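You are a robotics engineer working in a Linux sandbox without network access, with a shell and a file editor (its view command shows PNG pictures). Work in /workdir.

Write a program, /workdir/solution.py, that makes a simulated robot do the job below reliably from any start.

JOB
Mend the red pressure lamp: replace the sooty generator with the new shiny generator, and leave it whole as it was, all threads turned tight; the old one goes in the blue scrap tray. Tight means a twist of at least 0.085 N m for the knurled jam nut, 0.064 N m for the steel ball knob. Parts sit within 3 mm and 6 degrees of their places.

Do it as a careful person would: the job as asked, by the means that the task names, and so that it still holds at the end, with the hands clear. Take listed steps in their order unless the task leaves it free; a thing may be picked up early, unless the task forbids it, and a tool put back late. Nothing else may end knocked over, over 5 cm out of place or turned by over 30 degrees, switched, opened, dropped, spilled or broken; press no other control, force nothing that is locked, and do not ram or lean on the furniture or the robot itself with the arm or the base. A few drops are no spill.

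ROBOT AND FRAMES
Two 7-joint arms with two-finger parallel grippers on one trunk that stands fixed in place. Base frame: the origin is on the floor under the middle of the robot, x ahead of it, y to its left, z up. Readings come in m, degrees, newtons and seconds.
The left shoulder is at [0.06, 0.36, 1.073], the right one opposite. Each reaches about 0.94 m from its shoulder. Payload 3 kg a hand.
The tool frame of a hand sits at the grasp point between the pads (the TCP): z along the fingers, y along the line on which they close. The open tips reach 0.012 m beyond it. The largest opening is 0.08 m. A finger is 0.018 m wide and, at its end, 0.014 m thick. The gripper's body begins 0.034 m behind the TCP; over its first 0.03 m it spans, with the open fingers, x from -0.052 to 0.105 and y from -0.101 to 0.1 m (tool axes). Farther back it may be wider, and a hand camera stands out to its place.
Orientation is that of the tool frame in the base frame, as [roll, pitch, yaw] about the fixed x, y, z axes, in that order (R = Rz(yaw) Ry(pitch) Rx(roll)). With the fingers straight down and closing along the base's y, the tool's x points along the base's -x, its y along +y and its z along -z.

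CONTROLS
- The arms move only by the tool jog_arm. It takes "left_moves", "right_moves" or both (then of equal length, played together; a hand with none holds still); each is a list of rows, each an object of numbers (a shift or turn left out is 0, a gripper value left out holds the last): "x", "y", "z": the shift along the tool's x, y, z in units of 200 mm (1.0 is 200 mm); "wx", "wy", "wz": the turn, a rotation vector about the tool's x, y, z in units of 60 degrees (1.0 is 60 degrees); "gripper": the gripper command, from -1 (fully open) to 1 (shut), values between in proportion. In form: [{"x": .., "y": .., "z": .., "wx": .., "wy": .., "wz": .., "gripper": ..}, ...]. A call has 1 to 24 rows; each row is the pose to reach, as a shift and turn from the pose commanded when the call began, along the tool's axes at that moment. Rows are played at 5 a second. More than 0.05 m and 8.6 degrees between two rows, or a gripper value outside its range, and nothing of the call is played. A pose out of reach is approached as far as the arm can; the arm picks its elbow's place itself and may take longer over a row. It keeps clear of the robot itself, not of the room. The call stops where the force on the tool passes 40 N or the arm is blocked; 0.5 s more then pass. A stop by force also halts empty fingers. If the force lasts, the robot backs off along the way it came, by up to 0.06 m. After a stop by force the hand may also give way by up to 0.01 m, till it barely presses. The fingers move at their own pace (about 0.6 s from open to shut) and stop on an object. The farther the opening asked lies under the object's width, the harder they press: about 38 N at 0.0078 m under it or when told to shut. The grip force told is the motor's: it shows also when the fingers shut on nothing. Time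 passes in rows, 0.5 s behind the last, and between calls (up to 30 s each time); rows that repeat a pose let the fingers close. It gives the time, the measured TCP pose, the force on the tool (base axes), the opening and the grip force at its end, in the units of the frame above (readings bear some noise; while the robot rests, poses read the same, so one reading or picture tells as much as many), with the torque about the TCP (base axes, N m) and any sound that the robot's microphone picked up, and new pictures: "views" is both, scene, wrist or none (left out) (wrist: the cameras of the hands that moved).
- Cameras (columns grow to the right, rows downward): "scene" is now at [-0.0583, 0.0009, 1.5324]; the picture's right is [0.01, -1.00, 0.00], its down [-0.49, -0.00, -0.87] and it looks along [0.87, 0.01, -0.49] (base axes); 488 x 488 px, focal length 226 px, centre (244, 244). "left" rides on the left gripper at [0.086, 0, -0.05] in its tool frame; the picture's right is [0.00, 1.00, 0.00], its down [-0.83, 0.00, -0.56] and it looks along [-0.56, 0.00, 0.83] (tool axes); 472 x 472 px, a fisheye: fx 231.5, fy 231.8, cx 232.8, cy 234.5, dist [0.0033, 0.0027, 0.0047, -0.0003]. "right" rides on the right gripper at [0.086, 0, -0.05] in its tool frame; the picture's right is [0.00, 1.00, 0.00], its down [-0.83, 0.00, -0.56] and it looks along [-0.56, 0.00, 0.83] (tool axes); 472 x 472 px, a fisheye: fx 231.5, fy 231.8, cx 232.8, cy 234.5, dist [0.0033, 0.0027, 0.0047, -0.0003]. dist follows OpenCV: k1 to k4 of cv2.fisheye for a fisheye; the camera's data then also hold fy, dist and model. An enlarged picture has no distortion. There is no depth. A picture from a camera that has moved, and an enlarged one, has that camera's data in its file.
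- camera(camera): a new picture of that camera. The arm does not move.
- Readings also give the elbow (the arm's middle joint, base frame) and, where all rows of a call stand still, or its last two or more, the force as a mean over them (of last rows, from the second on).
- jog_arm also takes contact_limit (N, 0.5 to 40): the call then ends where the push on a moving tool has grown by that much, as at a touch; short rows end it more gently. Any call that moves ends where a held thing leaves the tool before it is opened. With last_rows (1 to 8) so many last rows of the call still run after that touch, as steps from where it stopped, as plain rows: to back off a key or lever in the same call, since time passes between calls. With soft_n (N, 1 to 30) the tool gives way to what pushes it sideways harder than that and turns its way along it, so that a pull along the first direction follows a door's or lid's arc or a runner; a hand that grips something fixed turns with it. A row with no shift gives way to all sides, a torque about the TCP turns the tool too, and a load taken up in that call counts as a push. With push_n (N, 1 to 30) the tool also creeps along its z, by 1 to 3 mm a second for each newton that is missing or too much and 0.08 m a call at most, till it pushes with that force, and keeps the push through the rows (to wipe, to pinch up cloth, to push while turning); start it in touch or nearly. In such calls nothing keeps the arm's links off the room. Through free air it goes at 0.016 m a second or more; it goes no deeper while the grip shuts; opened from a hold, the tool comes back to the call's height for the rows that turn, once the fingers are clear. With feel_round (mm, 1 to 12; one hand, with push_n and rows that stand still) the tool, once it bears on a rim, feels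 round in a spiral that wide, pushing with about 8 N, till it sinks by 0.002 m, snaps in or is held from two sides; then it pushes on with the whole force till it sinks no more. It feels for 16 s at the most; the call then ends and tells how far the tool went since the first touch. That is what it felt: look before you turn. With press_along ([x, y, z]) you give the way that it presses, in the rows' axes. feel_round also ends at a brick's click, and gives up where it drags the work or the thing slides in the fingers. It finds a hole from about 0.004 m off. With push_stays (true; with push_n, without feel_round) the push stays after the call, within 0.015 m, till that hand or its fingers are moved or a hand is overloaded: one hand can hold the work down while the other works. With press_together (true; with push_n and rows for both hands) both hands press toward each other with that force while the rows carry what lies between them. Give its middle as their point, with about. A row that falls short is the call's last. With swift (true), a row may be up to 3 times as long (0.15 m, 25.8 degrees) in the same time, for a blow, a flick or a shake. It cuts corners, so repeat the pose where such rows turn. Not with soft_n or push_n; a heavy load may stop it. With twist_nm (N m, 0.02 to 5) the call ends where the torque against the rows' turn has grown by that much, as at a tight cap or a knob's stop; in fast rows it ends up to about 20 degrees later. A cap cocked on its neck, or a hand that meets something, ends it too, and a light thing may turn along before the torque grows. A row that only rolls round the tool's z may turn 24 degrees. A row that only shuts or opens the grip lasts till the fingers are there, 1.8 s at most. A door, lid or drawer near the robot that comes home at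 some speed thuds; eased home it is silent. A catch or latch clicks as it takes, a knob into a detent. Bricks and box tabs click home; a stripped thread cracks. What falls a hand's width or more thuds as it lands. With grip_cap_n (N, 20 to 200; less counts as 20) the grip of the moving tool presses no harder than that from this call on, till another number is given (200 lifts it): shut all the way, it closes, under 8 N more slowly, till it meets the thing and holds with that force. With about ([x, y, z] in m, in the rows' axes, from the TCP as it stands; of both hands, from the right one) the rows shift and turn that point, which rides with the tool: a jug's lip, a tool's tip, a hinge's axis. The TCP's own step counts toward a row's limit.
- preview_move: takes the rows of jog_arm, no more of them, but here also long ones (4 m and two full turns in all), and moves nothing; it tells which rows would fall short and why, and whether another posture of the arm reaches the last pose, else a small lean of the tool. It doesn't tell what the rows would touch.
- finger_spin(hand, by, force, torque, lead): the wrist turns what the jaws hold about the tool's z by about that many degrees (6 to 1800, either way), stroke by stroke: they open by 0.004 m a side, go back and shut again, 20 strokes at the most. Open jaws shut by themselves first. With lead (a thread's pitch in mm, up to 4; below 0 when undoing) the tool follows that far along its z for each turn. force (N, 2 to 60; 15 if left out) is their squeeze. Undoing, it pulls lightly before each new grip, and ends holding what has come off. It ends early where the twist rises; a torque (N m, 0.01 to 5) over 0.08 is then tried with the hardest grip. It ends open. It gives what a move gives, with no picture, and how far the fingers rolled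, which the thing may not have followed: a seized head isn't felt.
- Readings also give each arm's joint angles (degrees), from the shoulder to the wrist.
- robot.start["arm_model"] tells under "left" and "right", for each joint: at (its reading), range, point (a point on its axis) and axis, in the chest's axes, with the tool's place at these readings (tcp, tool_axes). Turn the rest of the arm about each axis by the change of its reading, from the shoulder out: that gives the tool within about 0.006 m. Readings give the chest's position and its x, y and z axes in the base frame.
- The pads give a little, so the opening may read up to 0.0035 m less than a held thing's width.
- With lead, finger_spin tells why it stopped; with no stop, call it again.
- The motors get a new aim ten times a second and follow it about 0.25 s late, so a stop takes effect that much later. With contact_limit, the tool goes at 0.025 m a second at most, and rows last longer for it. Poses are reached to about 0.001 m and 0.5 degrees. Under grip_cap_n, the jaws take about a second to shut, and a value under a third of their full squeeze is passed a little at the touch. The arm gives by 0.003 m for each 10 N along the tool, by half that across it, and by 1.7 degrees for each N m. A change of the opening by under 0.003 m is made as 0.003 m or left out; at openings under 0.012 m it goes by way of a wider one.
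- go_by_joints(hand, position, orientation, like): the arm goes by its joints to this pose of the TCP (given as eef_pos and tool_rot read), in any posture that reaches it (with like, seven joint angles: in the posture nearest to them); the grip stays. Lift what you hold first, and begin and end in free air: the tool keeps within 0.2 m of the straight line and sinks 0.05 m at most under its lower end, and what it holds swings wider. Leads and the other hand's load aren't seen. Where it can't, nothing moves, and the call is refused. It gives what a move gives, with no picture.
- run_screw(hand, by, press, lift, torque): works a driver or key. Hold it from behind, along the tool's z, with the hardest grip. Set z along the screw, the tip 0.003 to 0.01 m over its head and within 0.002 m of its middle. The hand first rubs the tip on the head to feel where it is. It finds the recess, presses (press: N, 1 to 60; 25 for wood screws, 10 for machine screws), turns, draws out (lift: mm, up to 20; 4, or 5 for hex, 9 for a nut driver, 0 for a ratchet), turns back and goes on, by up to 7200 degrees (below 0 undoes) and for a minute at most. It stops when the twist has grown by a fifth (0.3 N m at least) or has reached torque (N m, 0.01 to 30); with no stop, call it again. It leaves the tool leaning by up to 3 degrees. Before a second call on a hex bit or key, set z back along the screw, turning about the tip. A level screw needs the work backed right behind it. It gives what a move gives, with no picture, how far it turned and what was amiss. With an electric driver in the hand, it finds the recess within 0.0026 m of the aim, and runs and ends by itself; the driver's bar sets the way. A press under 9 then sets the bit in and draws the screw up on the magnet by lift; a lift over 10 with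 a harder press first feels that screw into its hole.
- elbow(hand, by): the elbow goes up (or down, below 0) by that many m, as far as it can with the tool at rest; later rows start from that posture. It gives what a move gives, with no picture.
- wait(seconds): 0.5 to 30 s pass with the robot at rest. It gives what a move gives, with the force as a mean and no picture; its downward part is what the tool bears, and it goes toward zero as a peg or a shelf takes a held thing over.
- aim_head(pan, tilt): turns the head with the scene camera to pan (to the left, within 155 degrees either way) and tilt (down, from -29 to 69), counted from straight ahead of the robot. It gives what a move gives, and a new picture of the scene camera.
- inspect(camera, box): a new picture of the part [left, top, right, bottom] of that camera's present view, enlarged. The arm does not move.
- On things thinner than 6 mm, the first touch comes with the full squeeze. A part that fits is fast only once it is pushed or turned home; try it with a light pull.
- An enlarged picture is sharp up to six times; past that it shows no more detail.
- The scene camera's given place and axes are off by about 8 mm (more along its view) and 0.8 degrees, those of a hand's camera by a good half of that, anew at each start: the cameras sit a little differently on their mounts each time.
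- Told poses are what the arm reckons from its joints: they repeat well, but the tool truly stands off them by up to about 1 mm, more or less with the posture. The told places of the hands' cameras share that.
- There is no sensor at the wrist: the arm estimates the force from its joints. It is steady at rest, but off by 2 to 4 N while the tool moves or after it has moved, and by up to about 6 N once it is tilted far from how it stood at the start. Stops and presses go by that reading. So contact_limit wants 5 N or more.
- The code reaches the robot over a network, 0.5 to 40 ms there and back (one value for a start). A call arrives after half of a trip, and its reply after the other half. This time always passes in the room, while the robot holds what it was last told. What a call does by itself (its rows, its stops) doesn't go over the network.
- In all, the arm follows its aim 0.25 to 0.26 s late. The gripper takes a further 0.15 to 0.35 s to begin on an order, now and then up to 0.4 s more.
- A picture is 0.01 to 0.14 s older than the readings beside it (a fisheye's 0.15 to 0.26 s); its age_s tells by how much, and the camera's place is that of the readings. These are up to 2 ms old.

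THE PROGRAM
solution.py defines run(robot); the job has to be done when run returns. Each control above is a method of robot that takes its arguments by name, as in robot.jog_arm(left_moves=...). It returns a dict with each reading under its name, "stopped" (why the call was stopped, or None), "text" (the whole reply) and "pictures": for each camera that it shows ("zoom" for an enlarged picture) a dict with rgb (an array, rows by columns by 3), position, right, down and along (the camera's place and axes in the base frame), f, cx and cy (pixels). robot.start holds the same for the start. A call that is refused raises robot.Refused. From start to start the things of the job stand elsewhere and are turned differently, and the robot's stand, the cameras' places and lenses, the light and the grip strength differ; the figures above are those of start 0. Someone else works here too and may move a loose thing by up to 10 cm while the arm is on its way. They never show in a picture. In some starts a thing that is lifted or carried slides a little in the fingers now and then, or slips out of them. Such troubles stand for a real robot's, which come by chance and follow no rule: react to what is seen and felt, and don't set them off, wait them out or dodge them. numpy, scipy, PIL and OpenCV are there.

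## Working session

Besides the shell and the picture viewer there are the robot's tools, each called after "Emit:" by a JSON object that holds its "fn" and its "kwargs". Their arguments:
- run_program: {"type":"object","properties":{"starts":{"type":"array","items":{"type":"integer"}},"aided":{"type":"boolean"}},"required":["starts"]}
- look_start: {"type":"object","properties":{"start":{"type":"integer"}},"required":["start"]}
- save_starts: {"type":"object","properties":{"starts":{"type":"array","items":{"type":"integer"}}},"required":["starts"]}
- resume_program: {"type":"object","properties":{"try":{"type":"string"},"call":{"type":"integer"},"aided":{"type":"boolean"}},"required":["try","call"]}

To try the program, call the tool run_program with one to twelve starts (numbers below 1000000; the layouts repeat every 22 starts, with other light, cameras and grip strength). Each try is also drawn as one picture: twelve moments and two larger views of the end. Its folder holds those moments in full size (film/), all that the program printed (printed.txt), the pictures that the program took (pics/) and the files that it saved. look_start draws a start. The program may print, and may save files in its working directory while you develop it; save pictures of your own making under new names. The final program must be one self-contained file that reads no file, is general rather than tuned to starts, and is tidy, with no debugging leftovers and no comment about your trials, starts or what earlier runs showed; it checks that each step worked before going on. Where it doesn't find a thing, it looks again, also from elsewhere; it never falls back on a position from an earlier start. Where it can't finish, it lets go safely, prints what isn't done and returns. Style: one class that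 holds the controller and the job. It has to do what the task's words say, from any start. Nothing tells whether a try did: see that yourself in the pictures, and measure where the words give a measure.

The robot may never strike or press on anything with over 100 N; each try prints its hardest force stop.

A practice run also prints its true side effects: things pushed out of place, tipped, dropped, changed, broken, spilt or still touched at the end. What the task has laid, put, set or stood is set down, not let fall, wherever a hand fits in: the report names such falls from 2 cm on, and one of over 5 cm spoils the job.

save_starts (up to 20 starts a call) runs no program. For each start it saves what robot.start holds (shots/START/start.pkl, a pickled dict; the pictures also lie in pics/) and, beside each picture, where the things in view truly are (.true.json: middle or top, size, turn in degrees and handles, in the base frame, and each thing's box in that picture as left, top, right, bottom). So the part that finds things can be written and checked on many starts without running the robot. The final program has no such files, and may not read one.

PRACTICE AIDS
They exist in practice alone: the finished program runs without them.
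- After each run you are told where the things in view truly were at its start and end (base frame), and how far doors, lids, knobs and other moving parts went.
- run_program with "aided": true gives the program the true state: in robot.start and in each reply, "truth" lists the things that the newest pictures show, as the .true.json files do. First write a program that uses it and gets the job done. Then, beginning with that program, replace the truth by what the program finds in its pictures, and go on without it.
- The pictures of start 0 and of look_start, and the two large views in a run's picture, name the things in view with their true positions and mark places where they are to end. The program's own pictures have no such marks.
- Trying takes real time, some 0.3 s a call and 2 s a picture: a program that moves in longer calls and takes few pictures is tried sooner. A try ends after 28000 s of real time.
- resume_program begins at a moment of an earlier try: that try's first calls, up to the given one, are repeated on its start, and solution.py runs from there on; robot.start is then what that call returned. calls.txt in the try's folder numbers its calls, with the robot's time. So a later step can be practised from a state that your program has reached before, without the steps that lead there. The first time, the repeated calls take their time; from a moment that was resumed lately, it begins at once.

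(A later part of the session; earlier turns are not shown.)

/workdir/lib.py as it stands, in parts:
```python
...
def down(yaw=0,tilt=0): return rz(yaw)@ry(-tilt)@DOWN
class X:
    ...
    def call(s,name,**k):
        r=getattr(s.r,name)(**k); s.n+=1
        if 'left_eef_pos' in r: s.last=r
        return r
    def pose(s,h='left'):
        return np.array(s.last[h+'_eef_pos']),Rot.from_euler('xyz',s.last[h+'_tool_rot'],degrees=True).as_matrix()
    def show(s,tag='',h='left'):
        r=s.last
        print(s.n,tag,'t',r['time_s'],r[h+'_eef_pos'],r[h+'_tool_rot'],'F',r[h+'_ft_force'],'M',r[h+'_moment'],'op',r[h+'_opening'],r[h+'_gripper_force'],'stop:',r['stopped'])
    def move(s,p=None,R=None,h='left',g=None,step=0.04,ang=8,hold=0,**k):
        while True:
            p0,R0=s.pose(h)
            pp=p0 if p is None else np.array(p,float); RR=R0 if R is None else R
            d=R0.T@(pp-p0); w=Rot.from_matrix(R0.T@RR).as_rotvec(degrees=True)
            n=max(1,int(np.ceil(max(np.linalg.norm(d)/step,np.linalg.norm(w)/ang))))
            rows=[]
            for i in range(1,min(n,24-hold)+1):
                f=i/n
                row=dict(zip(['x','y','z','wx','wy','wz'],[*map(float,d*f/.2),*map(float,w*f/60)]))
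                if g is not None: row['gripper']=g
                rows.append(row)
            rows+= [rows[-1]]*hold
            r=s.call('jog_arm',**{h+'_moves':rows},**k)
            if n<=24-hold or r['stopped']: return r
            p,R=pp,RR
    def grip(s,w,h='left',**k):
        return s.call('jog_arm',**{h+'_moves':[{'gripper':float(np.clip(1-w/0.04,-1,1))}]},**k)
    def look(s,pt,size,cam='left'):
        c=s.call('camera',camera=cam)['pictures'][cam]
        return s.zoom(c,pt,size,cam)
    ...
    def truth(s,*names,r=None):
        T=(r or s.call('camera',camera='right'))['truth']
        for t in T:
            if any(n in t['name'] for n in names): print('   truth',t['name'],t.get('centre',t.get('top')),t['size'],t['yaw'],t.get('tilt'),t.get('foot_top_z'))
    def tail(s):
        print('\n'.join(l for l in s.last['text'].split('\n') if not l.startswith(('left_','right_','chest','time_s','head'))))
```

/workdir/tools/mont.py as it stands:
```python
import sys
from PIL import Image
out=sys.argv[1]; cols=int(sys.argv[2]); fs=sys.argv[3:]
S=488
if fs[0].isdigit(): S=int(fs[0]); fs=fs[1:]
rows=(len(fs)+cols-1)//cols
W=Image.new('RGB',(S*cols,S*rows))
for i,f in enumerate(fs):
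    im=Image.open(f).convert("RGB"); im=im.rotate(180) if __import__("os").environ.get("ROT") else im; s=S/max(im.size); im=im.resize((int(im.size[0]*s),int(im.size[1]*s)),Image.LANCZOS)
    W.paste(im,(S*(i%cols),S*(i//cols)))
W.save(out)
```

Emit:
{"fn": "resume_program", "kwargs": {"try": "runs/007_start2", "call": 30, "aided": true}}

```text
start 2: the program crashed; ended at 284 s after 22 calls; force stops 0; side effects: none; picture: runs/010_start2/film.png
truly, at the start (base frame, m): shiny generator middle [0.695, -0.025, 0.877], turned -90.0 degrees; preheater cup middle [0.728, 0.11, 0.984], turned -90.0 degrees; dusty glass globe middle [0.755, 0.11, 0.995], turned -90.0 degrees; red enamel hood middle [0.755, 0.11, 1.064], turned -90.0 degrees; knurled jam nut middle [0.728, 0.11, 0.963], turned -90.0 degrees; tarnished burner middle [0.742, 0.11, 1.024], turned -90.0 degrees; steel ball knob middle [0.755, 0.11, 1.103], turned -90.0 degrees; scrap top [0.761, -0.067, 0.836], turned 93.0 degrees
truly, at the end (base frame, m): shiny generator middle [0.695, -0.025, 0.877], turned -90.0 degrees; preheater cup middle [0.728, 0.111, 0.984], turned -89.0 degrees; dusty glass globe middle [0.755, 0.111, 0.995], turned -89.0 degrees; red enamel hood middle [0.709, 0.33, 0.858], turned -114.0 degrees; knurled jam nut middle [0.728, 0.111, 0.963], turned -89.0 degrees; tarnished burner middle [0.742, 0.111, 1.024], turned -89.0 degrees; steel ball knob middle [0.74, 0.24, 0.843], turned -13.0 degrees; sooty generator middle [0.728, 0.111, 0.989], turned -89.0 degrees; scrap top [0.761, -0.067, 0.836], turned 93.0 degrees; red lamp fount middle [0.754, 0.111, 0.896], turned -89.0 degrees; filler cap middle [0.963, 0.147, 0.968], turned -90.0 degrees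; repair board middle [0.755, 0.11, 0.833], turned -90.0 degrees; looped generator tube middle [1.03, 0.146, 1.069], turned -90.0 degrees; generator jam nut middle [1.042, 0.144, 1.023], turned to 0.0 degrees (shut 0.0, open 1440.0); lantern mantle middle [1.051, 0.131, 1.088], turned -90.0 degrees; lantern mantle middle [1.051, 0.174, 1.089], turned -90.0 degrees
truly, parts that move: left mantle holder turns from 0 (shut) to 8 (open) degrees: 0 at the start, 0 to 0 on the way, 0 at the end; generator jam nut turns from 0 (shut) to 1440 (open) degrees: 0 at the start, 0 to 0 on the way, 0 at the end; fuel valve wheel turns from 0 (shut) to 180 (open) degrees: 0 at the start, 0 to 0 on the way, 0 at the end
0.15, 0.04, 0.06] op 0.0799 0.0 stop: None
8  t 257.1 [0.7547, 0.1102, 1.0831] [-179.9, 0.0, 134.8] F [1.6, -0.3, 2.9] M [0.13, -0.08, 0.06] op 0.0575 23.6 stop: None
9  t 259.2 [0.7554, 0.1111, 1.1597] [-179.8, 0.0, 134.8] F [-1.1, 0.6, -1.2] M [0.19, -0.12, 0.09] op 0.0575 23.4 stop: None
10  t 260.9 [0.7082, 0.3303, 1.1598] [-179.8, 0.2, 109.8] F [0.1, -0.9, -0.6] M [0.26, -0.22, 0.16] op 0.0575 23.2 stop: None
11  t 272.2 [0.7084, 0.3312, 0.8899] [179.8, -0.2, 109.9] F [2.3, 0.9, -0.7] M [-0.11, 0.03, 0.1] op 0.0575 23.7 stop: None
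12  t 274.2 [0.7086, 0.3303, 0.8771] [-180.0, 0.0, 110.2] F [0.9, -0.8, 0.3] M [0.29, -0.04, 0.16] op 0.0575 23.7 stop: stopped in row 7 (left hand): the force on the tool changed by as much as was asked; the commanded pose now lies on the row's line, as far along as the tool got
14  t 277.0 [0.7076, 0.3311, 1.1503] [-180.0, 0.0, 110.2] F [1.7, -1.7, 0.9] M [0.32, 0.26, 0.09] op 0.0799 0.1 stop: None
   truth red enamel hood [0.709, 0.33, 0.858] [0.131, 0.131, 0.053] -114.0 0 [0.832, 0.885]
   truth steel ball knob [0.74, 0.24, 0.843] [0.025, 0.025, 0.023] -13.0 0 [0.832, 0.855]
16  t 279.2 [0.7887, 0.1446, 1.1318] [180.0, 45.1, 135.2] F [0.5, -0.8, -0.5] M [0.3, 0.03, 0.11] op 0.0259 0.1 stop: None
17  t 282.5 [0.7883, 0.1442, 1.0616] [-179.9, 45.0, 134.8] F [-0.5, -0.1, -0.9] M [0.18, 0.13, 0.04] op 0.014 0.1 stop: None
18  t 283.8 [0.789, 0.1437, 1.042] [-179.9, 45.0, 135.3] F [0.2, 0.8, -1.0] M [0.04, -0.11, 0.11] op 0.014 0.1 stop: None
Traceback (most recent call last):
  File "solution.py", line 23, in run
    x.look(G,0.15,'left')
    ~~~~~~^^^^^^^^^^^^^^^
  File "/workdir/lib.py", line 39, in look
    return s.zoom(c,pt,size,cam)
           ~~~~~~^^^^^^^^^^^^^^^
  File "/workdir/lib.py", line 47, in zoom
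    return s.call('inspect',camera=cam,box=[int(u-hs),int(w-hs),int(u+hs),int(w+hs)])['pictures']['zoom']
           ~~~~~~^^^^^^^^^^^^^^^^^^^^^^^^^^^^^^^^^^^^^^^^^^^^^^^^^^^^^^^^^^^^^^^^^^^^
  File "/workdir/lib.py", line 11, in call
    r=getattr(s.r,name)(**k); s.n+=1
Refused: 513 is not a number from 0 to 472
```

```bash
cd /workdir; R=$(ls -d runs/* | tail -1); ROT=1 python3 tools/mont.py /tmp/a.png 3 600 $R/pics/*zoom.png; tail -3 $R/calls.txt
```

```text
49 283.8 s camera
50 283.8 s inspect
51 283.8 s camera
```

View /tmp/a.png

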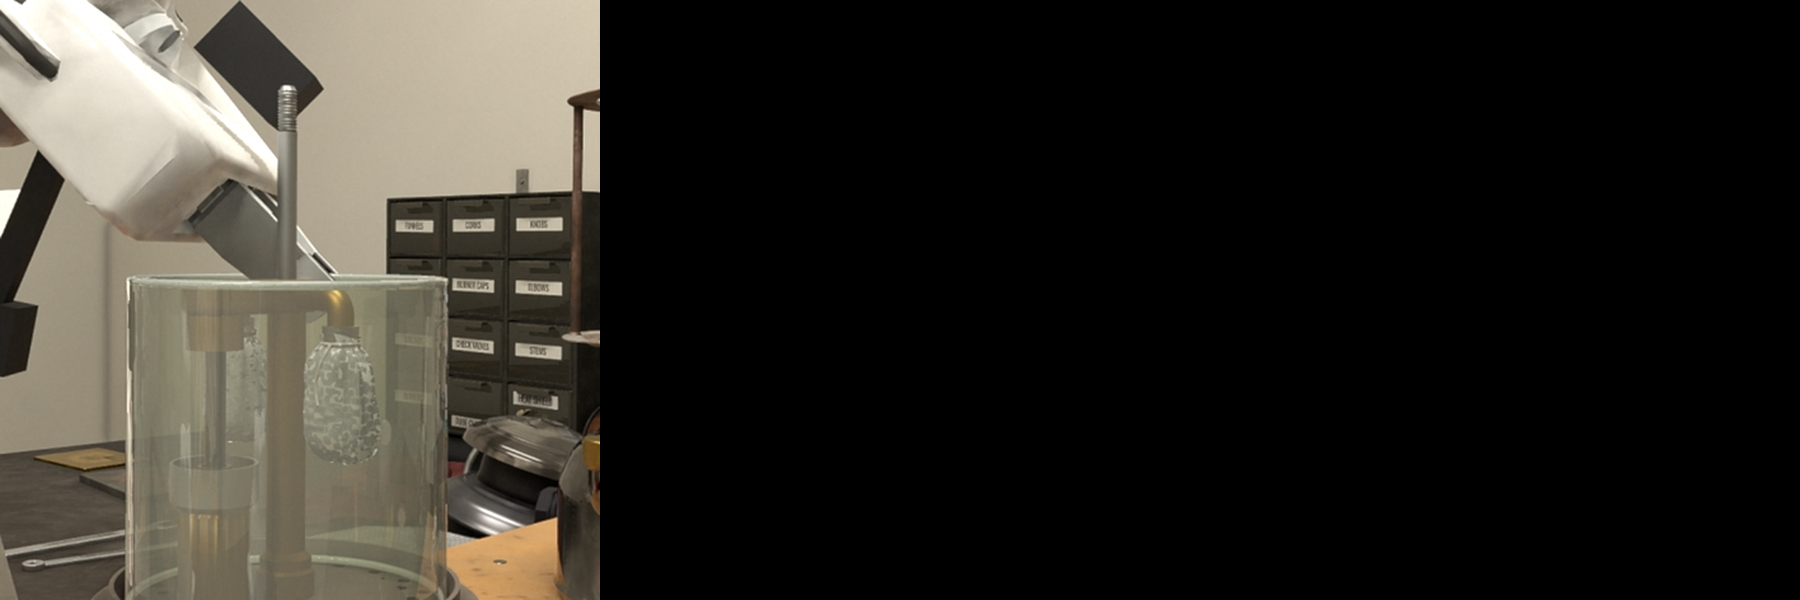

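```bash
cd /workdir; python3 - <<'E'
s=open('lib.py').read()
s=s.replace("        return s.call('inspect'","        N=c['rgb'].shape[0]; hs=min(hs,N/2-1); u=np.clip(u,hs,N-hs); w=np.clip(w,hs,N-hs)\n        return s.call('inspect'")
open('lib.py','w').write(s)
E
cat > solution.py <<'E'
import sys; sys.path.insert(0,'/workdir')
from lib import *
def run(robot):
    x=X(robot)
    L=np.array([0.755,0.1105,0])
    G=L+[0.0336,0.0336,1.042]
    x.look(G,0.15,'left')
    x.grip(0.0,grip_cap_n=30); x.show()
    x.truth('globe','burner')
    x.move(G+[0,0,0.03],step=0.005); x.show()
    x.truth('globe','burner')
    x.look(G,0.25,'right')
    x.move(G+[0,0,0.175],step=0.015); x.show()
    x.truth('globe','burner')
    x.look(G+[-.03,-.03,.1],0.3,'right')
    x.look(G+[-.03,-.03,.1],0.3,'left')
    B=np.array([0.055,0.16,0])
    x.move(G+B+[0,0,0.175],step=0.02); x.show()
    x.move(G+B+[0,0,-0.08],step=0.02); x.show()
    x.truth('globe','burner',r=x.call('camera',camera='left'))
    x.look(G+B+[-.03,-.03,-.15],0.3,'left')
    x.move(G+B+[0,0,-0.12],step=0.003,contact_limit=5); x.show()
    x.grip(0.014); x.move(G+B+[0,0,-0.08],step=0.01); x.show()
    x.truth('globe','burner',r=x.call('camera',camera='left'))
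    x.move(G+B+[0,0,0.12]); x.show()
    x.move(L+[0,0,1.14],down(0)); x.show()
    x.look(L+[0,0,1.02],0.2,'right')
    x.look(L+[0,0,0.96],0.13,'right')
    x.look(L+[0,0,1.02],0.2,'left')
E
```

```text
(no output)
```

Emit:
{"fn": "resume_program", "kwargs": {"try": "runs/010_start2", "call": 48, "aided": true}}

```text
start 2: the program ran to its end; ended at 303 s after 31 calls; force stops 1, the hardest at 40 N; side effects: none; picture: runs/011_start2/film.png
truly, at the start (base frame, m): shiny generator middle [0.695, -0.025, 0.877], turned -90.0 degrees; preheater cup middle [0.728, 0.11, 0.984], turned -90.0 degrees; dusty glass globe middle [0.755, 0.11, 0.995], turned -90.0 degrees; red enamel hood middle [0.755, 0.11, 1.064], turned -90.0 degrees; knurled jam nut middle [0.728, 0.11, 0.963], turned -90.0 degrees; tarnished burner middle [0.742, 0.11, 1.024], turned -90.0 degrees; steel ball knob middle [0.755, 0.11, 1.103], turned -90.0 degrees; scrap top [0.761, -0.067, 0.836], turned 93.0 degrees
truly, at the end (base frame, m): shiny generator middle [0.695, -0.025, 0.877], turned -90.0 degrees; preheater cup middle [0.728, 0.111, 0.984], turned -89.0 degrees; dusty glass globe middle [0.816, 0.291, 0.882], turned -85.0 degrees; red enamel hood middle [0.708, 0.33, 0.858], turned -113.0 degrees; knurled jam nut middle [0.728, 0.111, 0.963], turned -89.0 degrees; tarnished burner middle [0.742, 0.111, 1.024], turned -89.0 degrees; steel ball knob middle [0.74, 0.24, 0.843], turned -13.0 degrees; sooty generator middle [0.728, 0.111, 0.989], turned -89.0 degrees; scrap top [0.761, -0.067, 0.836], turned 93.0 degrees; red lamp fount middle [0.754, 0.111, 0.896], turned -89.0 degrees; filler cap middle [0.963, 0.147, 0.968], turned -90.0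 degrees; looped generator tube middle [1.03, 0.146, 1.069], turned -90.0 degrees; lantern mantle middle [1.051, 0.131, 1.088], turned -90.0 degrees; lantern mantle middle [1.051, 0.174, 1.089], turned -90.0 degrees; repair board middle [0.755, 0.11, 0.833], turned -90.0 degrees; blue scrap tray middle [0.761, -0.067, 0.843], turned 93.0 degrees
truly, parts that move: left mantle holder turns from 0 (shut) to 8 (open) degrees: 0 at the start, 0 to 0 on the way, 0 at the end; generator jam nut turns from 0 (shut) to 1440 (open) degrees: 0 at the start, 0 to 0 on the way, 0 at the end; right mantle holder turns from 0 (shut) to 8 (open) degrees: -0 at the start, -0 to -0 on the way, -0 at the end; lantern bail turns from 0 (shut) to 160 (open) degrees: -0 at the start, -0 to -0 on the way, -0 at the end
3  t 285.1 [0.7888, 0.1442, 1.0424] [-179.9, 45.1, 135.2] F [0.7, 0.6, 0.0] M [0.2, -0.12, -0.06] op 0.0041 32.6 stop: None
   truth dusty glass globe [0.756, 0.109, 0.996] [0.098, 0.098, 0.1] -85.0 1 [0.945, 1.047]
   truth tarnished burner [0.742, 0.111, 1.024] [0.075, 0.046, 0.158] -89.0 0 [0.945, 1.103]
5  t 286.8 [0.7888, 0.1433, 1.0714] [179.8, 44.8, 135.0] F [0.5, -0.5, -0.2] M [0.29, -0.2, 0.08] op 0.0041 32.2 stop: None
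   truth dusty glass globe [0.757, 0.109, 1.024] [0.098, 0.098, 0.1] -85.0 2 [0.973, 1.076]
   truth tarnished burner [0.742, 0.111, 1.024] [0.075, 0.046, 0.158] -89.0 0 [0.945, 1.103]
9  t 289.4 [0.7884, 0.1446, 1.2175] [179.9, 44.8, 135.0] F [1.7, 0.0, -1.8] M [0.19, 0.09, 0.0] op 0.0041 32.0 stop: None
   truth dusty glass globe [0.756, 0.11, 1.17] [0.098, 0.098, 0.1] -85.0 2 [1.119, 1.222]
   truth tarnished burner [0.742, 0.111, 1.024] [0.075, 0.046, 0.158] -89.0 0 [0.945, 1.103]
15  t 291.7 [0.8439, 0.304, 1.2159] [179.9, 44.8, 135.0] F [-1.1, 1.0, -1.5] M [0.15, -0.22, 0.2] op 0.0041 31.4 stop: None
16  t 294.9 [0.8462, 0.3053, 1.0125] [171.5, 39.6, 128.8] F [-0.4, 0.8, -0.8] M [0.2, -0.22, 0.12] op 0.0041 31.8 stop: stopped in row 13 (left hand): the force on the tool passed its limit at 40 N (the readings are from after the stop); the commanded pose is now the measured one
   truth dusty glass globe [0.815, 0.278, 0.961] [0.098, 0.098, 0.1] -86.0 9 [0.902, 1.019]
   truth tarnished burner [0.742, 0.111, 1.024] [0.075, 0.046, 0.158] -89.0 0 [0.945, 1.103]
20  t 296.4 [0.8457, 0.3039, 1.0046] [171.2, 39.0, 128.5] F [1.1, 0.9, 1.3] M [0.42, -0.03, 0.09] op 0.0041 31.8 stop: stopped in row 5 (left hand): the force on the tool changed by as much as was asked; the commanded pose now lies on the row's line, as far along as the tool got
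22  t 298.9 [0.8438, 0.3034, 0.9611] [171.8, 39.7, 128.8] F [2.2, 0.2, 1.3] M [0.26, 0.16, 0.05] op 0.014 0.1 stop: None
   truth dusty glass globe [0.816, 0.291, 0.882] [0.098, 0.098, 0.1] -85.0 0 [0.832, 0.932]
   truth tarnished burner [0.742, 0.111, 1.024] [0.075, 0.046, 0.158] -89.0 0 [0.945, 1.103]
24  t 300.6 [0.8435, 0.3045, 1.1621] [171.8, 39.6, 128.9] F [0.1, 0.2, -0.4] M [0.07, -0.12, -0.05] op 0.014 0.2 stop: None
25  t 302.9 [0.754, 0.1103, 1.1407] [180.0, -0.2, 179.9] F [-0.2, 0.9, 0.3] M [0.01, -0.17, 0.16] op 0.014 0.0 stop: None
```

```bash
cd /workdir; R=$(ls -d runs/* | tail -1); ROT=1 python3 tools/mont.py /tmp/a.png 4 $R/pics/*zoom.png; tail -3 $R/calls.txt; cat $R/printed.txt | head -12
```

```text
77 302.9 s inspect
78 302.9 s camera
79 302.9 s inspect
3  t 285.1 [0.7888, 0.1442, 1.0424] [-179.9, 45.1, 135.2] F [0.7, 0.6, 0.0] M [0.2, -0.12, -0.06] op 0.0041 32.6 stop: None
   truth dusty glass globe [0.756, 0.109, 0.996] [0.098, 0.098, 0.1] -85.0 1 [0.945, 1.047]
   truth tarnished burner [0.742, 0.111, 1.024] [0.075, 0.046, 0.158] -89.0 0 [0.945, 1.103]
5  t 286.8 [0.7888, 0.1433, 1.0714] [179.8, 44.8, 135.0] F [0.5, -0.5, -0.2] M [0.29, -0.2, 0.08] op 0.0041 32.2 stop: None
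   truth dusty glass globe [0.757, 0.109, 1.024] [0.098, 0.098, 0.1] -85.0 2 [0.973, 1.076]
   truth tarnished burner [0.742, 0.111, 1.024] [0.075, 0.046, 0.158] -89.0 0 [0.945, 1.103]
9  t 289.4 [0.7884, 0.1446, 1.2175] [179.9, 44.8, 135.0] F [1.7, 0.0, -1.8] M [0.19, 0.09, 0.0] op 0.0041 32.0 stop: None
   truth dusty glass globe [0.756, 0.11, 1.17] [0.098, 0.098, 0.1] -85.0 2 [1.119, 1.222]
   truth tarnished burner [0.742, 0.111, 1.024] [0.075, 0.046, 0.158] -89.0 0 [0.945, 1.103]
15  t 291.7 [0.8439, 0.304, 1.2159] [179.9, 44.8, 135.0] F [-1.1, 1.0, -1.5] M [0.15, -0.22, 0.2] op 0.0041 31.4 stop: None
16  t 294.9 [0.8462, 0.3053, 1.0125] [171.5, 39.6, 128.8] F [-0.4, 0.8, -0.8] M [0.2, -0.22, 0.12] op 0.0041 31.8 stop: stopped in row 13 (left hand): the force on the tool passed its limit at 40 N (the readings are from after the stop); the commanded pose is now the measured one
   truth dusty glass globe [0.815, 0.278, 0.961] [0.098, 0.098, 0.1] -86.0 9 [0.902, 1.019]
```

View /tmp/a.png

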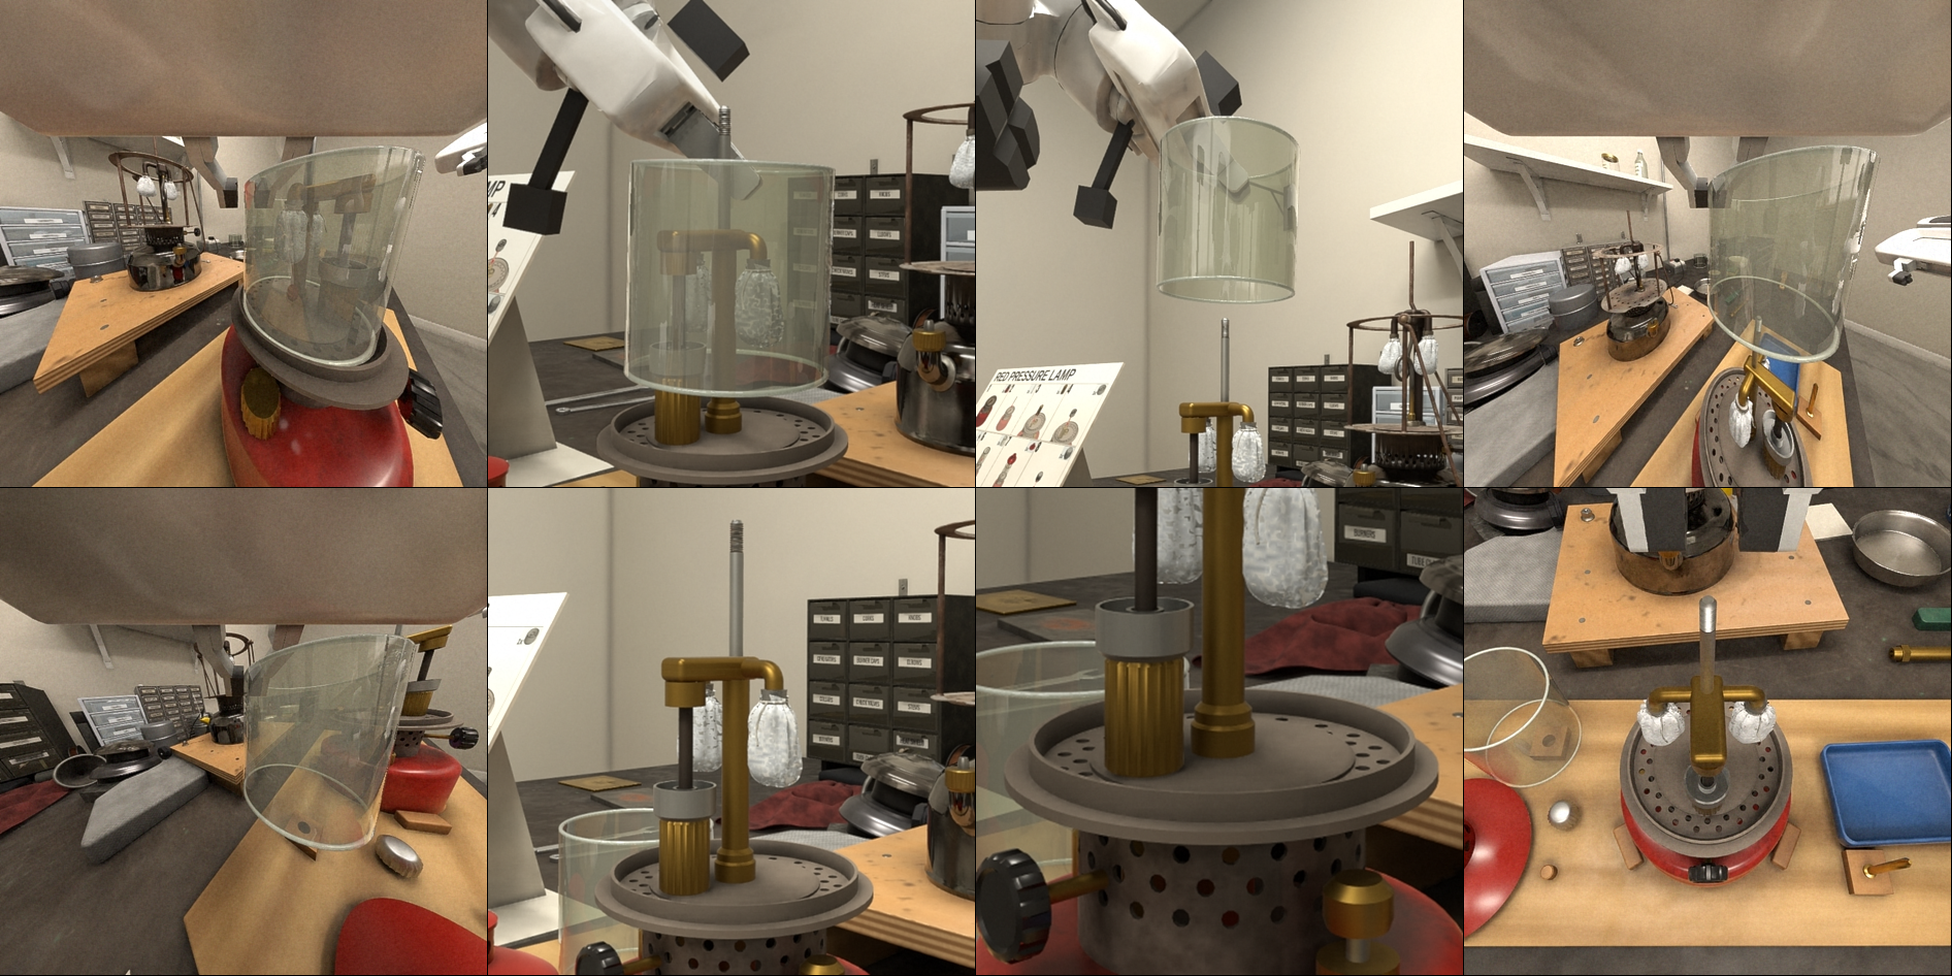

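```bash
cd /workdir; grep -n jog runs/011_start2/calls.txt | tail -12; cat > solution.py <<'E'
import sys; sys.path.insert(0,'/workdir')
from lib import *
def run(robot):
    x=X(robot)
    L=np.array([0.755,0.1105,0])
    B=L+[0.054,0.16,0]
    a=np.radians(120); G=B+[0.0475*np.cos(a),0.0475*np.sin(a),0]
    x.move(G+[0,0,1.2175],down(30,45),step=0.02,ang=5); x.show()
    x.move(G+[0,0,0.96],contact_limit=8); x.show()
    x.truth('globe',r=x.call('camera',camera='left'))
    x.look(B+[0,0,0.86],0.2,'left')
    x.move(G+[0,0,0.92],step=0.003,contact_limit=5); x.show()
    if x.pose()[0][2]>0.935: return
    x.grip(0.014); x.move(G+[0,0,0.96],step=0.01); x.show()
    x.truth('globe',r=x.call('camera',camera='left'))
    x.move(G+[0,0,1.10]); x.show()
    x.move(B+[0,0,1.06],down(-90)); x.show()
    x.look(B+[0,0,0.84],0.08,'left')
    x.move(B+[0.04,0,1.02],down(0)); x.show()
    x.look(B+[0,0,0.84],0.08,'left')
    x.move(B+[-0.04,0,1.14],down(0)); x.show()
    x.move(L+[0,0,1.14],down(0),g=0.5); x.show()
    x.move(L+[0,0,1.076],down(0),contact_limit=6); x.show()
    x.grip(0.0,grip_cap_n=200); x.show()
    x.truth('burner')
    x.look(L+[0,0,1.08],0.08,'right')
    x.look(L+[0,0,1.06],0.1,'left')
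    x.move(L+[0,0,1.076+0.025],step=0.003); x.show()
    x.truth('burner','sooty','fount')
    x.look(L+[0,0,0.965],0.07,'right')
    x.look(L+[-0.027,0,1.04],0.07,'right')
    x.look(L+[0,0,1.0],0.15,'left')
E
```

```text
47:47 282.5 s jog_arm
48:48 283.8 s jog_arm
51:51 285.1 s jog_arm
53:53 286.8 s jog_arm
57:57 289.4 s jog_arm
63:63 291.7 s jog_arm
64:64 294.9 s jog_arm
68:68 296.4 s jog_arm
69:69 297.4 s jog_arm
70:70 298.9 s jog_arm
72:72 300.6 s jog_arm
73:73 302.9 s jog_arm
```

Emit:
{"fn": "resume_program", "kwargs": {"try": "runs/011_start2", "call": 57, "aided": true}}

```text
start 2: the program ran to its end; ended at 332 s after 37 calls; force stops 0; side effects: none; picture: runs/012_start2/film.png
truly, at the start (base frame, m): shiny generator middle [0.695, -0.025, 0.877], turned -90.0 degrees; preheater cup middle [0.728, 0.11, 0.984], turned -90.0 degrees; dusty glass globe middle [0.755, 0.11, 0.995], turned -90.0 degrees; red enamel hood middle [0.755, 0.11, 1.064], turned -90.0 degrees; knurled jam nut middle [0.728, 0.11, 0.963], turned -90.0 degrees; tarnished burner middle [0.742, 0.11, 1.024], turned -90.0 degrees; steel ball knob middle [0.755, 0.11, 1.103], turned -90.0 degrees; scrap top [0.761, -0.067, 0.836], turned 93.0 degrees
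truly, at the end (base frame, m): shiny generator middle [0.695, -0.025, 0.877], turned -90.0 degrees; preheater cup middle [0.728, 0.111, 0.984], turned -89.0 degrees; dusty glass globe middle [0.81, 0.271, 0.882], turned -10.0 degrees; red enamel hood middle [0.709, 0.33, 0.858], turned -114.0 degrees; knurled jam nut middle [0.728, 0.111, 0.963], turned -89.0 degrees; tarnished burner middle [0.742, 0.111, 1.024], turned -89.0 degrees; steel ball knob middle [0.74, 0.24, 0.843], turned -13.0 degrees; sooty generator middle [0.728, 0.111, 0.989], turned -89.0 degrees; scrap top [0.761, -0.067, 0.836], turned 93.0 degrees; filler cap middle [0.963, 0.147, 0.968], turned -90.0 degrees; red lamp fount middle [0.754, 0.111, 0.896], turned -89.0 degrees; looped generator tube middle [1.03, 0.146, 1.069], turned -90.0 degrees; lantern mantle middle [1.051, 0.131, 1.088], turned -90.0 degrees; lantern mantle middle [1.051, 0.174, 1.089], turned -90.0 degrees; repair board middle [0.755, 0.11, 0.833], turned -90.0 degrees; fuel valve wheel middle [1.054, 0.074, 0.989], turned to 0.0 degrees (shut 0.0, open 180.0)
truly, parts that move: generator jam nut turns from 0 (shut) to 1440 (open) degrees: 0 at the start, 0 to 0 on the way, 0 at the end; right mantle holder turns from 0 (shut) to 8 (open) degrees: -0 at the start, -0 to -0 on the way, -0 at the end; left mantle holder turns from 0 (shut) to 8 (open) degrees: 0 at the start, 0 to 0 on the way, 0 at the end; lantern bail turns from 0 (shut) to 160 (open) degrees: -0 at the start, -0 to -0 on the way, -0 at the end; fuel valve wheel turns from 0 (shut) to 180 (open) degrees: 0 at the start, 0 to 0 on the way, 0 at the end
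1  t 292.9 [0.7856, 0.3119, 1.2166] [-179.9, 45.0, -150.2] F [0.4, -1.6, -1.3] M [0.06, 0.13, 0.41] op 0.0041 32.2 stop: None
2  t 303.6 [0.785, 0.3111, 0.9599] [-180.0, 45.0, -150.0] F [0.0, -1.3, -2.2] M [0.25, -0.07, 0.18] op 0.0041 31.9 stop: None
   truth dusty glass globe [0.81, 0.271, 0.913] [0.098, 0.098, 0.1] -10.0 1 [0.861, 0.964]
6  t 306.9 [0.7848, 0.3116, 0.9298] [-179.8, 45.4, -149.7] F [1.4, -0.4, -0.7] M [0.22, 0.01, 0.26] op 0.0041 31.9 stop: stopped in row 13 (left hand): the force on the tool changed by as much as was asked; the commanded pose now lies on the row's line, as far along as the tool got
8  t 309.1 [0.7854, 0.3112, 0.9589] [-179.6, 44.9, -149.6] F [0.0, -0.9, -1.3] M [0.28, -0.06, 0.08] op 0.014 0.1 stop: None
   truth dusty glass globe [0.81, 0.271, 0.882] [0.098, 0.098, 0.1] -10.0 0 [0.832, 0.932]
10  t 310.4 [0.7852, 0.3118, 1.1012] [-179.8, 44.8, -149.7] F [0.1, -0.9, -1.8] M [0.2, -0.26, 0.15] op 0.014 0.1 stop: None
11  t 314.1 [0.8091, 0.27, 1.0593] [-179.9, -0.1, 89.6] F [0.8, -0.2, 0.8] M [0.1, 0.14, 0.19] op 0.014 0.1 stop: None
14  t 317.4 [0.8466, 0.2708, 1.0203] [180.0, 0.5, -179.7] F [0.9, 0.8, 0.6] M [0.08, -0.13, 0.27] op 0.014 0.0 stop: None
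17  t 318.3 [0.8198, 0.27, 1.0708] [179.8, -0.3, -179.8] F [-0.3, 1.0, 1.8] M [-0.03, -0.03, 0.19] op 0.014 0.0 stop: None
18  t 319.5 [0.8123, 0.2491, 1.081] [179.8, -0.3, -179.8] F [1.1, -1.2, 0.5] M [0.35, -0.02, 0.02] op 0.02 0.0 stop: None
19  t 320.5 [0.8098, 0.2373, 1.0808] [-179.8, -0.8, -179.8] F [0.7, -0.9, -0.9] M [0.39, -0.12, -0.13] op 0.02 0.1 stop: None
20  t 321.6 [0.8098, 0.2373, 1.0808] [-179.8, -0.8, -179.8] F [0.8, -1.4, -0.9] M [0.46, -0.04, -0.16] op 0.0 29.3 stop: None
   truth tarnished burner [0.742, 0.111, 1.024] [0.075, 0.046, 0.158] -89.0 0 [0.945, 1.103]
30  t 331.6 [0.7796, 0.1491, 1.0974] [179.9, -1.8, -179.8] F [0.5, 2.2, 1.4] M [-0.15, -0.09, 0.06] op 0.0 29.5 stop: None
   truth tarnished burner [0.742, 0.111, 1.024] [0.075, 0.046, 0.158] -89.0 0 [0.945, 1.103]
   truth sooty generator [0.728, 0.111, 0.989] [0.01, 0.01, 0.082] -89.0 0 [0.948, 1.03]
   truth red lamp fount [0.754, 0.111, 0.896] [0.14, 0.141, 0.124] -89.0 0 [0.834, 0.958]
```

```bash
cd /workdir; R=$(ls -d runs/* | tail -1); ROT=1 python3 tools/mont.py /tmp/a.png 4 $R/pics/*zoom.png; tail -3 $R/calls.txt; cat $R/printed.txt | head -12
```

```text
92 331.6 s inspect
93 331.6 s camera
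94 331.6 s inspect
1  t 292.9 [0.7856, 0.3119, 1.2166] [-179.9, 45.0, -150.2] F [0.4, -1.6, -1.3] M [0.06, 0.13, 0.41] op 0.0041 32.2 stop: None
2  t 303.6 [0.785, 0.3111, 0.9599] [-180.0, 45.0, -150.0] F [0.0, -1.3, -2.2] M [0.25, -0.07, 0.18] op 0.0041 31.9 stop: None
   truth dusty glass globe [0.81, 0.271, 0.913] [0.098, 0.098, 0.1] -10.0 1 [0.861, 0.964]
6  t 306.9 [0.7848, 0.3116, 0.9298] [-179.8, 45.4, -149.7] F [1.4, -0.4, -0.7] M [0.22, 0.01, 0.26] op 0.0041 31.9 stop: stopped in row 13 (left hand): the force on the tool changed by as much as was asked; the commanded pose now lies on the row's line, as far along as the tool got
8  t 309.1 [0.7854, 0.3112, 0.9589] [-179.6, 44.9, -149.6] F [0.0, -0.9, -1.3] M [0.28, -0.06, 0.08] op 0.014 0.1 stop: None
   truth dusty glass globe [0.81, 0.271, 0.882] [0.098, 0.098, 0.1] -10.0 0 [0.832, 0.932]
10  t 310.4 [0.7852, 0.3118, 1.1012] [-179.8, 44.8, -149.7] F [0.1, -0.9, -1.8] M [0.2, -0.26, 0.15] op 0.014 0.1 stop: None
11  t 314.1 [0.8091, 0.27, 1.0593] [-179.9, -0.1, 89.6] F [0.8, -0.2, 0.8] M [0.1, 0.14, 0.19] op 0.014 0.1 stop: None
14  t 317.4 [0.8466, 0.2708, 1.0203] [180.0, 0.5, -179.7] F [0.9, 0.8, 0.6] M [0.08, -0.13, 0.27] op 0.014 0.0 stop: None
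17  t 318.3 [0.8198, 0.27, 1.0708] [179.8, -0.3, -179.8] F [-0.3, 1.0, 1.8] M [-0.03, -0.03, 0.19] op 0.014 0.0 stop: None
18  t 319.5 [0.8123, 0.2491, 1.081] [179.8, -0.3, -179.8] F [1.1, -1.2, 0.5] M [0.35, -0.02, 0.02] op 0.02 0.0 stop: None
19  t 320.5 [0.8098, 0.2373, 1.0808] [-179.8, -0.8, -179.8] F [0.7, -0.9, -0.9] M [0.39, -0.12, -0.13] op 0.02 0.1 stop: None
```

View /tmp/a.png

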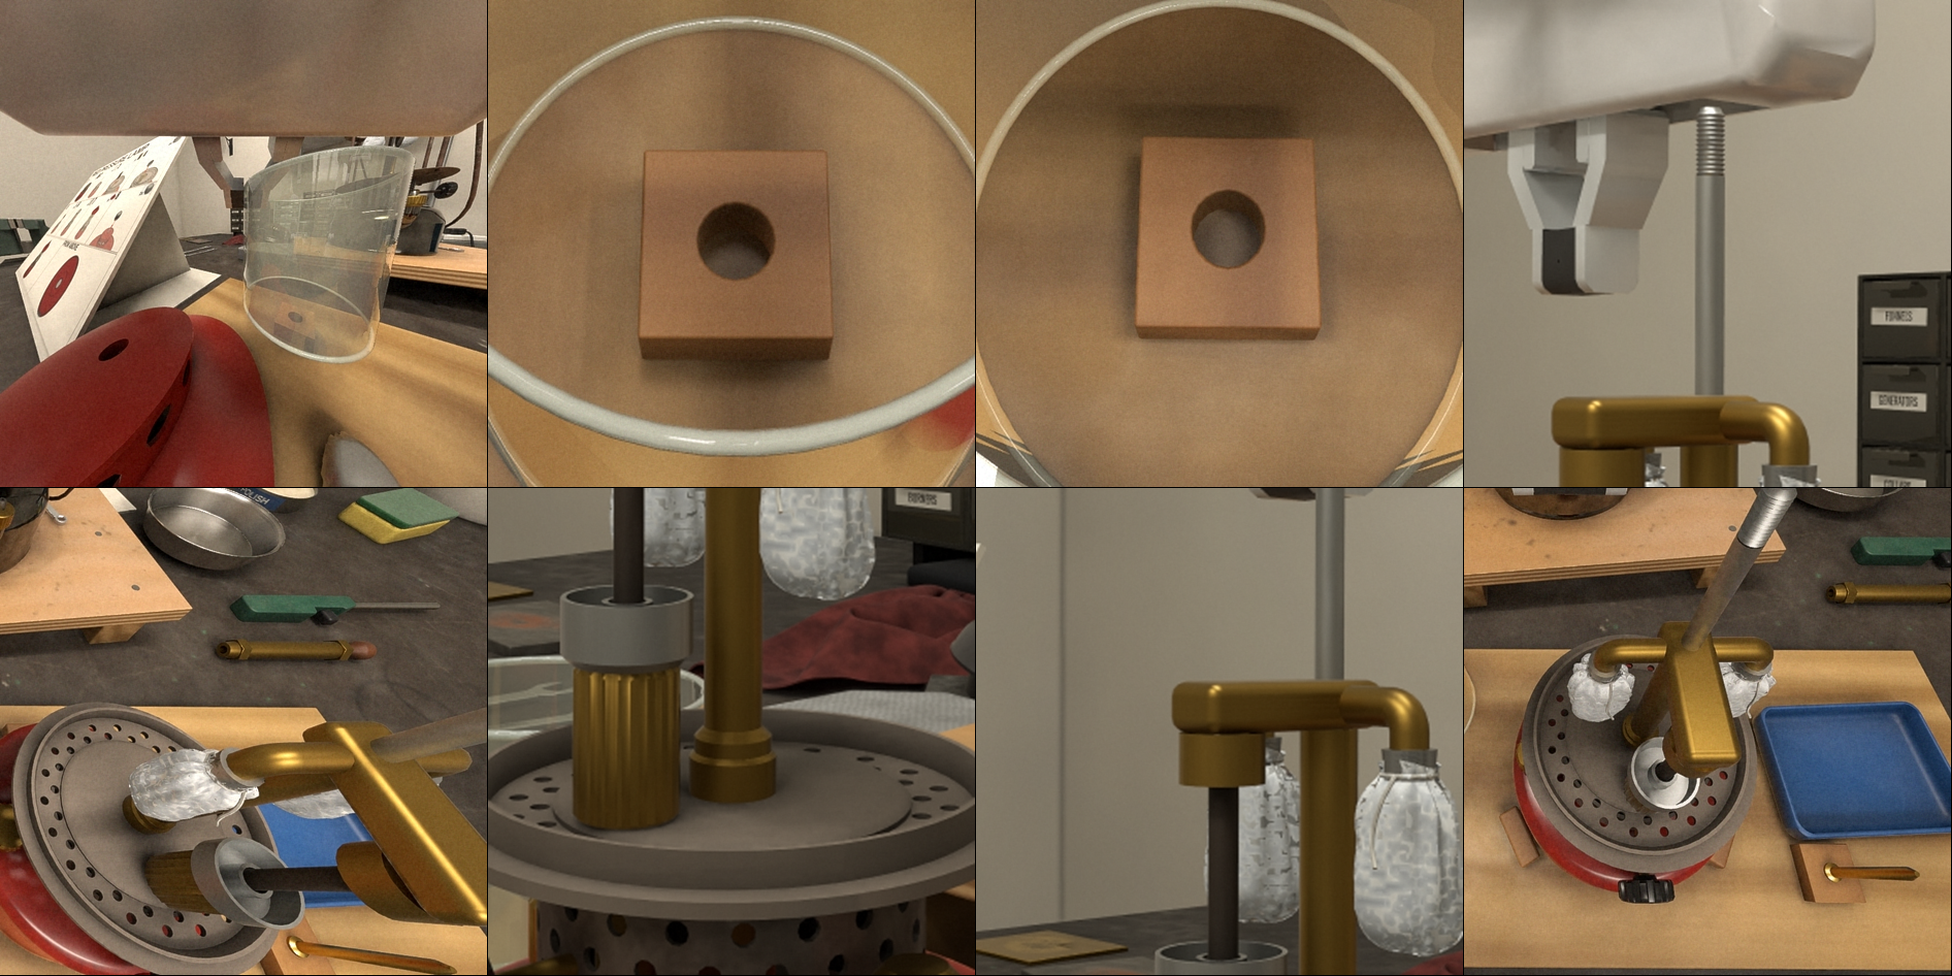

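```bash
cd /workdir; python3 - <<'E'
s=open('lib.py').read()
s=s.replace("            if n<=24-hold or r['stopped']: return r","""            if n<=24-hold or r['stopped']:
                if np.linalg.norm(s.pose(h)[0]-pp)>0.003 and not r['stopped']: print('SHORT',pp); s.show('',h); s.tail(); print(r[h+'_joint angles'])
                return r""")
open('lib.py','w').write(s)
E
grep -n jog runs/012_start2/calls.txt | tail -12; cat > solution.py <<'E'
import sys; sys.path.insert(0,'/workdir')
from lib import *
def run(robot):
    x=X(robot)
    L=np.array([0.755,0.1105,0])
    B=L+[0.054,0.16,0]
    x.move(B+[0.04,0,1.02],down(0)); x.show()
    x.move(B+[-0.04,0,1.14],down(0)); x.show()
    x.move(B+[-0.08,0,1.10],down(0)); x.show()
    x.move(B+[-0.08,0,1.14],down(0)); x.show()
    x.move(L+[0,0,1.125],down(0),g=0.5); x.show()
    x.move(L+[0,0,1.076],down(0),contact_limit=6); x.show()
    x.grip(0.0,grip_cap_n=200); x.show()
    x.truth('burner')
    x.look(L+[0,0,1.08],0.08,'right')
    x.look(L+[0,0,1.06],0.1,'left')
    x.move(L+[0,0,1.076+0.025],step=0.003); x.show()
    x.truth('burner','sooty','fount')
    x.look(L+[0,0,0.965],0.07,'right')
    x.look(L+[-0.027,0,1.04],0.07,'right')
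    x.look(L+[0,0,1.0],0.15,'left')
E
```

```text
67:67 310.4 s jog_arm
68:68 314.1 s jog_arm
71:71 317.4 s jog_arm
74:74 318.3 s jog_arm
75:75 319.5 s jog_arm
76:76 320.5 s jog_arm
77:77 321.6 s jog_arm
83:83 323.8 s jog_arm
84:84 325.9 s jog_arm
85:85 327.9 s jog_arm
86:86 329.9 s jog_arm
87:87 331.6 s jog_arm
```

Emit:
{"fn": "resume_program", "kwargs": {"try": "runs/012_start2", "call": 68, "aided": true}}

```text
start 2: the program ran to its end; ended at 334 s after 24 calls; force stops 0; side effects: none; picture: runs/013_start2/film.png
truly, at the start (base frame, m): shiny generator middle [0.695, -0.025, 0.877], turned -90.0 degrees; preheater cup middle [0.728, 0.11, 0.984], turned -90.0 degrees; dusty glass globe middle [0.755, 0.11, 0.995], turned -90.0 degrees; red enamel hood middle [0.755, 0.11, 1.064], turned -90.0 degrees; knurled jam nut middle [0.728, 0.11, 0.963], turned -90.0 degrees; tarnished burner middle [0.742, 0.11, 1.024], turned -90.0 degrees; steel ball knob middle [0.755, 0.11, 1.103], turned -90.0 degrees; scrap top [0.761, -0.067, 0.836], turned 93.0 degrees
truly, at the end (base frame, m): shiny generator middle [0.695, -0.025, 0.877], turned -90.0 degrees; preheater cup middle [0.728, 0.111, 0.984], turned -89.0 degrees; dusty glass globe middle [0.81, 0.271, 0.882], turned -10.0 degrees; red enamel hood middle [0.709, 0.33, 0.858], turned -114.0 degrees; knurled jam nut middle [0.728, 0.111, 0.963], turned -89.0 degrees; tarnished burner middle [0.742, 0.111, 1.024], turned -89.0 degrees; steel ball knob middle [0.74, 0.24, 0.843], turned -13.0 degrees; sooty generator middle [0.728, 0.111, 0.989], turned -89.0 degrees; scrap top [0.761, -0.067, 0.836], turned 93.0 degrees; filler cap middle [0.963, 0.147, 0.968], turned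 -90.0 degrees; red lamp fount middle [0.754, 0.111, 0.896], turned -89.0 degrees; looped generator tube middle [1.03, 0.146, 1.069], turned -90.0 degrees; lantern mantle middle [1.051, 0.131, 1.088], turned -90.0 degrees; repair board middle [0.755, 0.11, 0.833], turned -90.0 degrees; generator jam nut middle [1.042, 0.144, 1.023], turned to 0.0 degrees (shut 0.0, open 1440.0); lantern mantle middle [1.051, 0.174, 1.089], turned -90.0 degrees
truly, parts that move: right mantle holder turns from 0 (shut) to 8 (open) degrees: -0 at the start, -0 to -0 on the way, -0 at the end; left mantle holder turns from 0 (shut) to 8 (open) degrees: 0 at the start, 0 to 0 on the way, 0 at the end; generator jam nut turns from 0 (shut) to 1440 (open) degrees: 0 at the start, 0 to 0 on the way, 0 at the end; lantern bail turns from 0 (shut) to 160 (open) degrees: -0 at the start, -0 to -0 on the way, -0 at the end; fuel valve wheel turns from 0 (shut) to 180 (open) degrees: 0 at the start, 0 to 0 on the way, 0 at the end
3, 0.0, -2.4] M [0.31, -0.07, 0.13] op 0.014 0.1 stop: None
left hand out of reach, approached as far as the arm can: row 1 (row 1: joint 4 at its end (1 is at the shoulder); short by 0.035 m and 0.0 degrees)
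left joints allow a turn about the tool's z of: [210.0, -110.0]
[6.8, 68.9, -0.7, 6.9, 0.8, 105.1, 6.9]
4  t 320.0 [0.8161, 0.2703, 1.0749] [180.0, -0.9, -179.8] F [0.3, 0.0, -2.4] M [0.31, -0.07, 0.13] op 0.014 0.1 stop: None
SHORT [0.755  0.1105 1.125 ]
5  t 321.2 [0.8105, 0.2489, 1.0828] [180.0, -0.9, -179.8] F [-1.2, 0.1, 0.5] M [-0.01, -0.03, 0.05] op 0.02 0.0 stop: None
left hand out of reach, approached as far as the arm can: row 1 (row 1: joint 4 at its end (1 is at the shoulder); short by 0.012 m and 0.0 degrees)
left joints allow a turn about the tool's z of: [210.0, -110.0]
[8.4, 68.6, -0.7, 6.3, 0.8, 105.9, 8.6]
5  t 321.2 [0.8105, 0.2489, 1.0828] [180.0, -0.9, -179.8] F [-1.2, 0.1, 0.5] M [-0.01, -0.03, 0.05] op 0.02 0.0 stop: None
SHORT [0.755  0.1105 1.076 ]
6  t 322.2 [0.8074, 0.2368, 1.0826] [180.0, -0.9, -179.8] F [0.9, 1.2, -1.3] M [0.02, 0.08, 0.0] op 0.02 0.0 stop: None
left hand out of reach, approached as far as the arm can: row 1 (row 1: joint 4 at its end (1 is at the shoulder); short by 0.025 m and 0.0 degrees)
left joints allow a turn about the tool's z of: [210.0, -110.0]
[9.1, 69.0, 3.8, 5.5, -3.5, 106.3, 9.7]
6  t 322.2 [0.8074, 0.2368, 1.0826] [180.0, -0.9, -179.8] F [0.9, 1.2, -1.3] M [0.02, 0.08, 0.0] op 0.02 0.0 stop: None
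7  t 323.3 [0.8074, 0.2368, 1.0826] [180.0, -0.9, -179.8] F [0.8, 1.2, -1.2] M [0.01, 0.08, 0.0] op 0.0 30.4 stop: None
   truth tarnished burner [0.742, 0.111, 1.024] [0.075, 0.046, 0.158] -89.0 0 [0.945, 1.103]
SHORT [0.755  0.1105 1.101 ]
17  t 333.5 [0.7774, 0.1467, 1.0981] [179.5, -2.0, -179.8] F [0.8, 1.5, 1.6] M [0.08, -0.12, 0.08] op 0.0 29.7 stop: None
left hand out of reach, approached as far as the arm can: row 6 (row 6: joint 4 at its end (1 is at the shoulder); short by 0.004 m and 0.0 degrees)
left joints allow a turn about the tool's z of: [220.0, -90.0]
[12.2, 70.6, 90.4, 6.7, -87.7, 111.4, 19.6]
17  t 333.5 [0.7774, 0.1467, 1.0981] [179.5, -2.0, -179.8] F [0.8, 1.5, 1.6] M [0.08, -0.12, 0.08] op 0.0 29.7 stop: None
   truth tarnished burner [0.742, 0.111, 1.024] [0.075, 0.046, 0.158] -89.0 0 [0.945, 1.103]
   truth sooty generator [0.728, 0.111, 0.989] [0.01, 0.01, 0.082] -89.0 0 [0.948, 1.03]
   truth red lamp fount [0.754, 0.111, 0.896] [0.14, 0.141, 0.124] -89.0 0 [0.834, 0.958]
```

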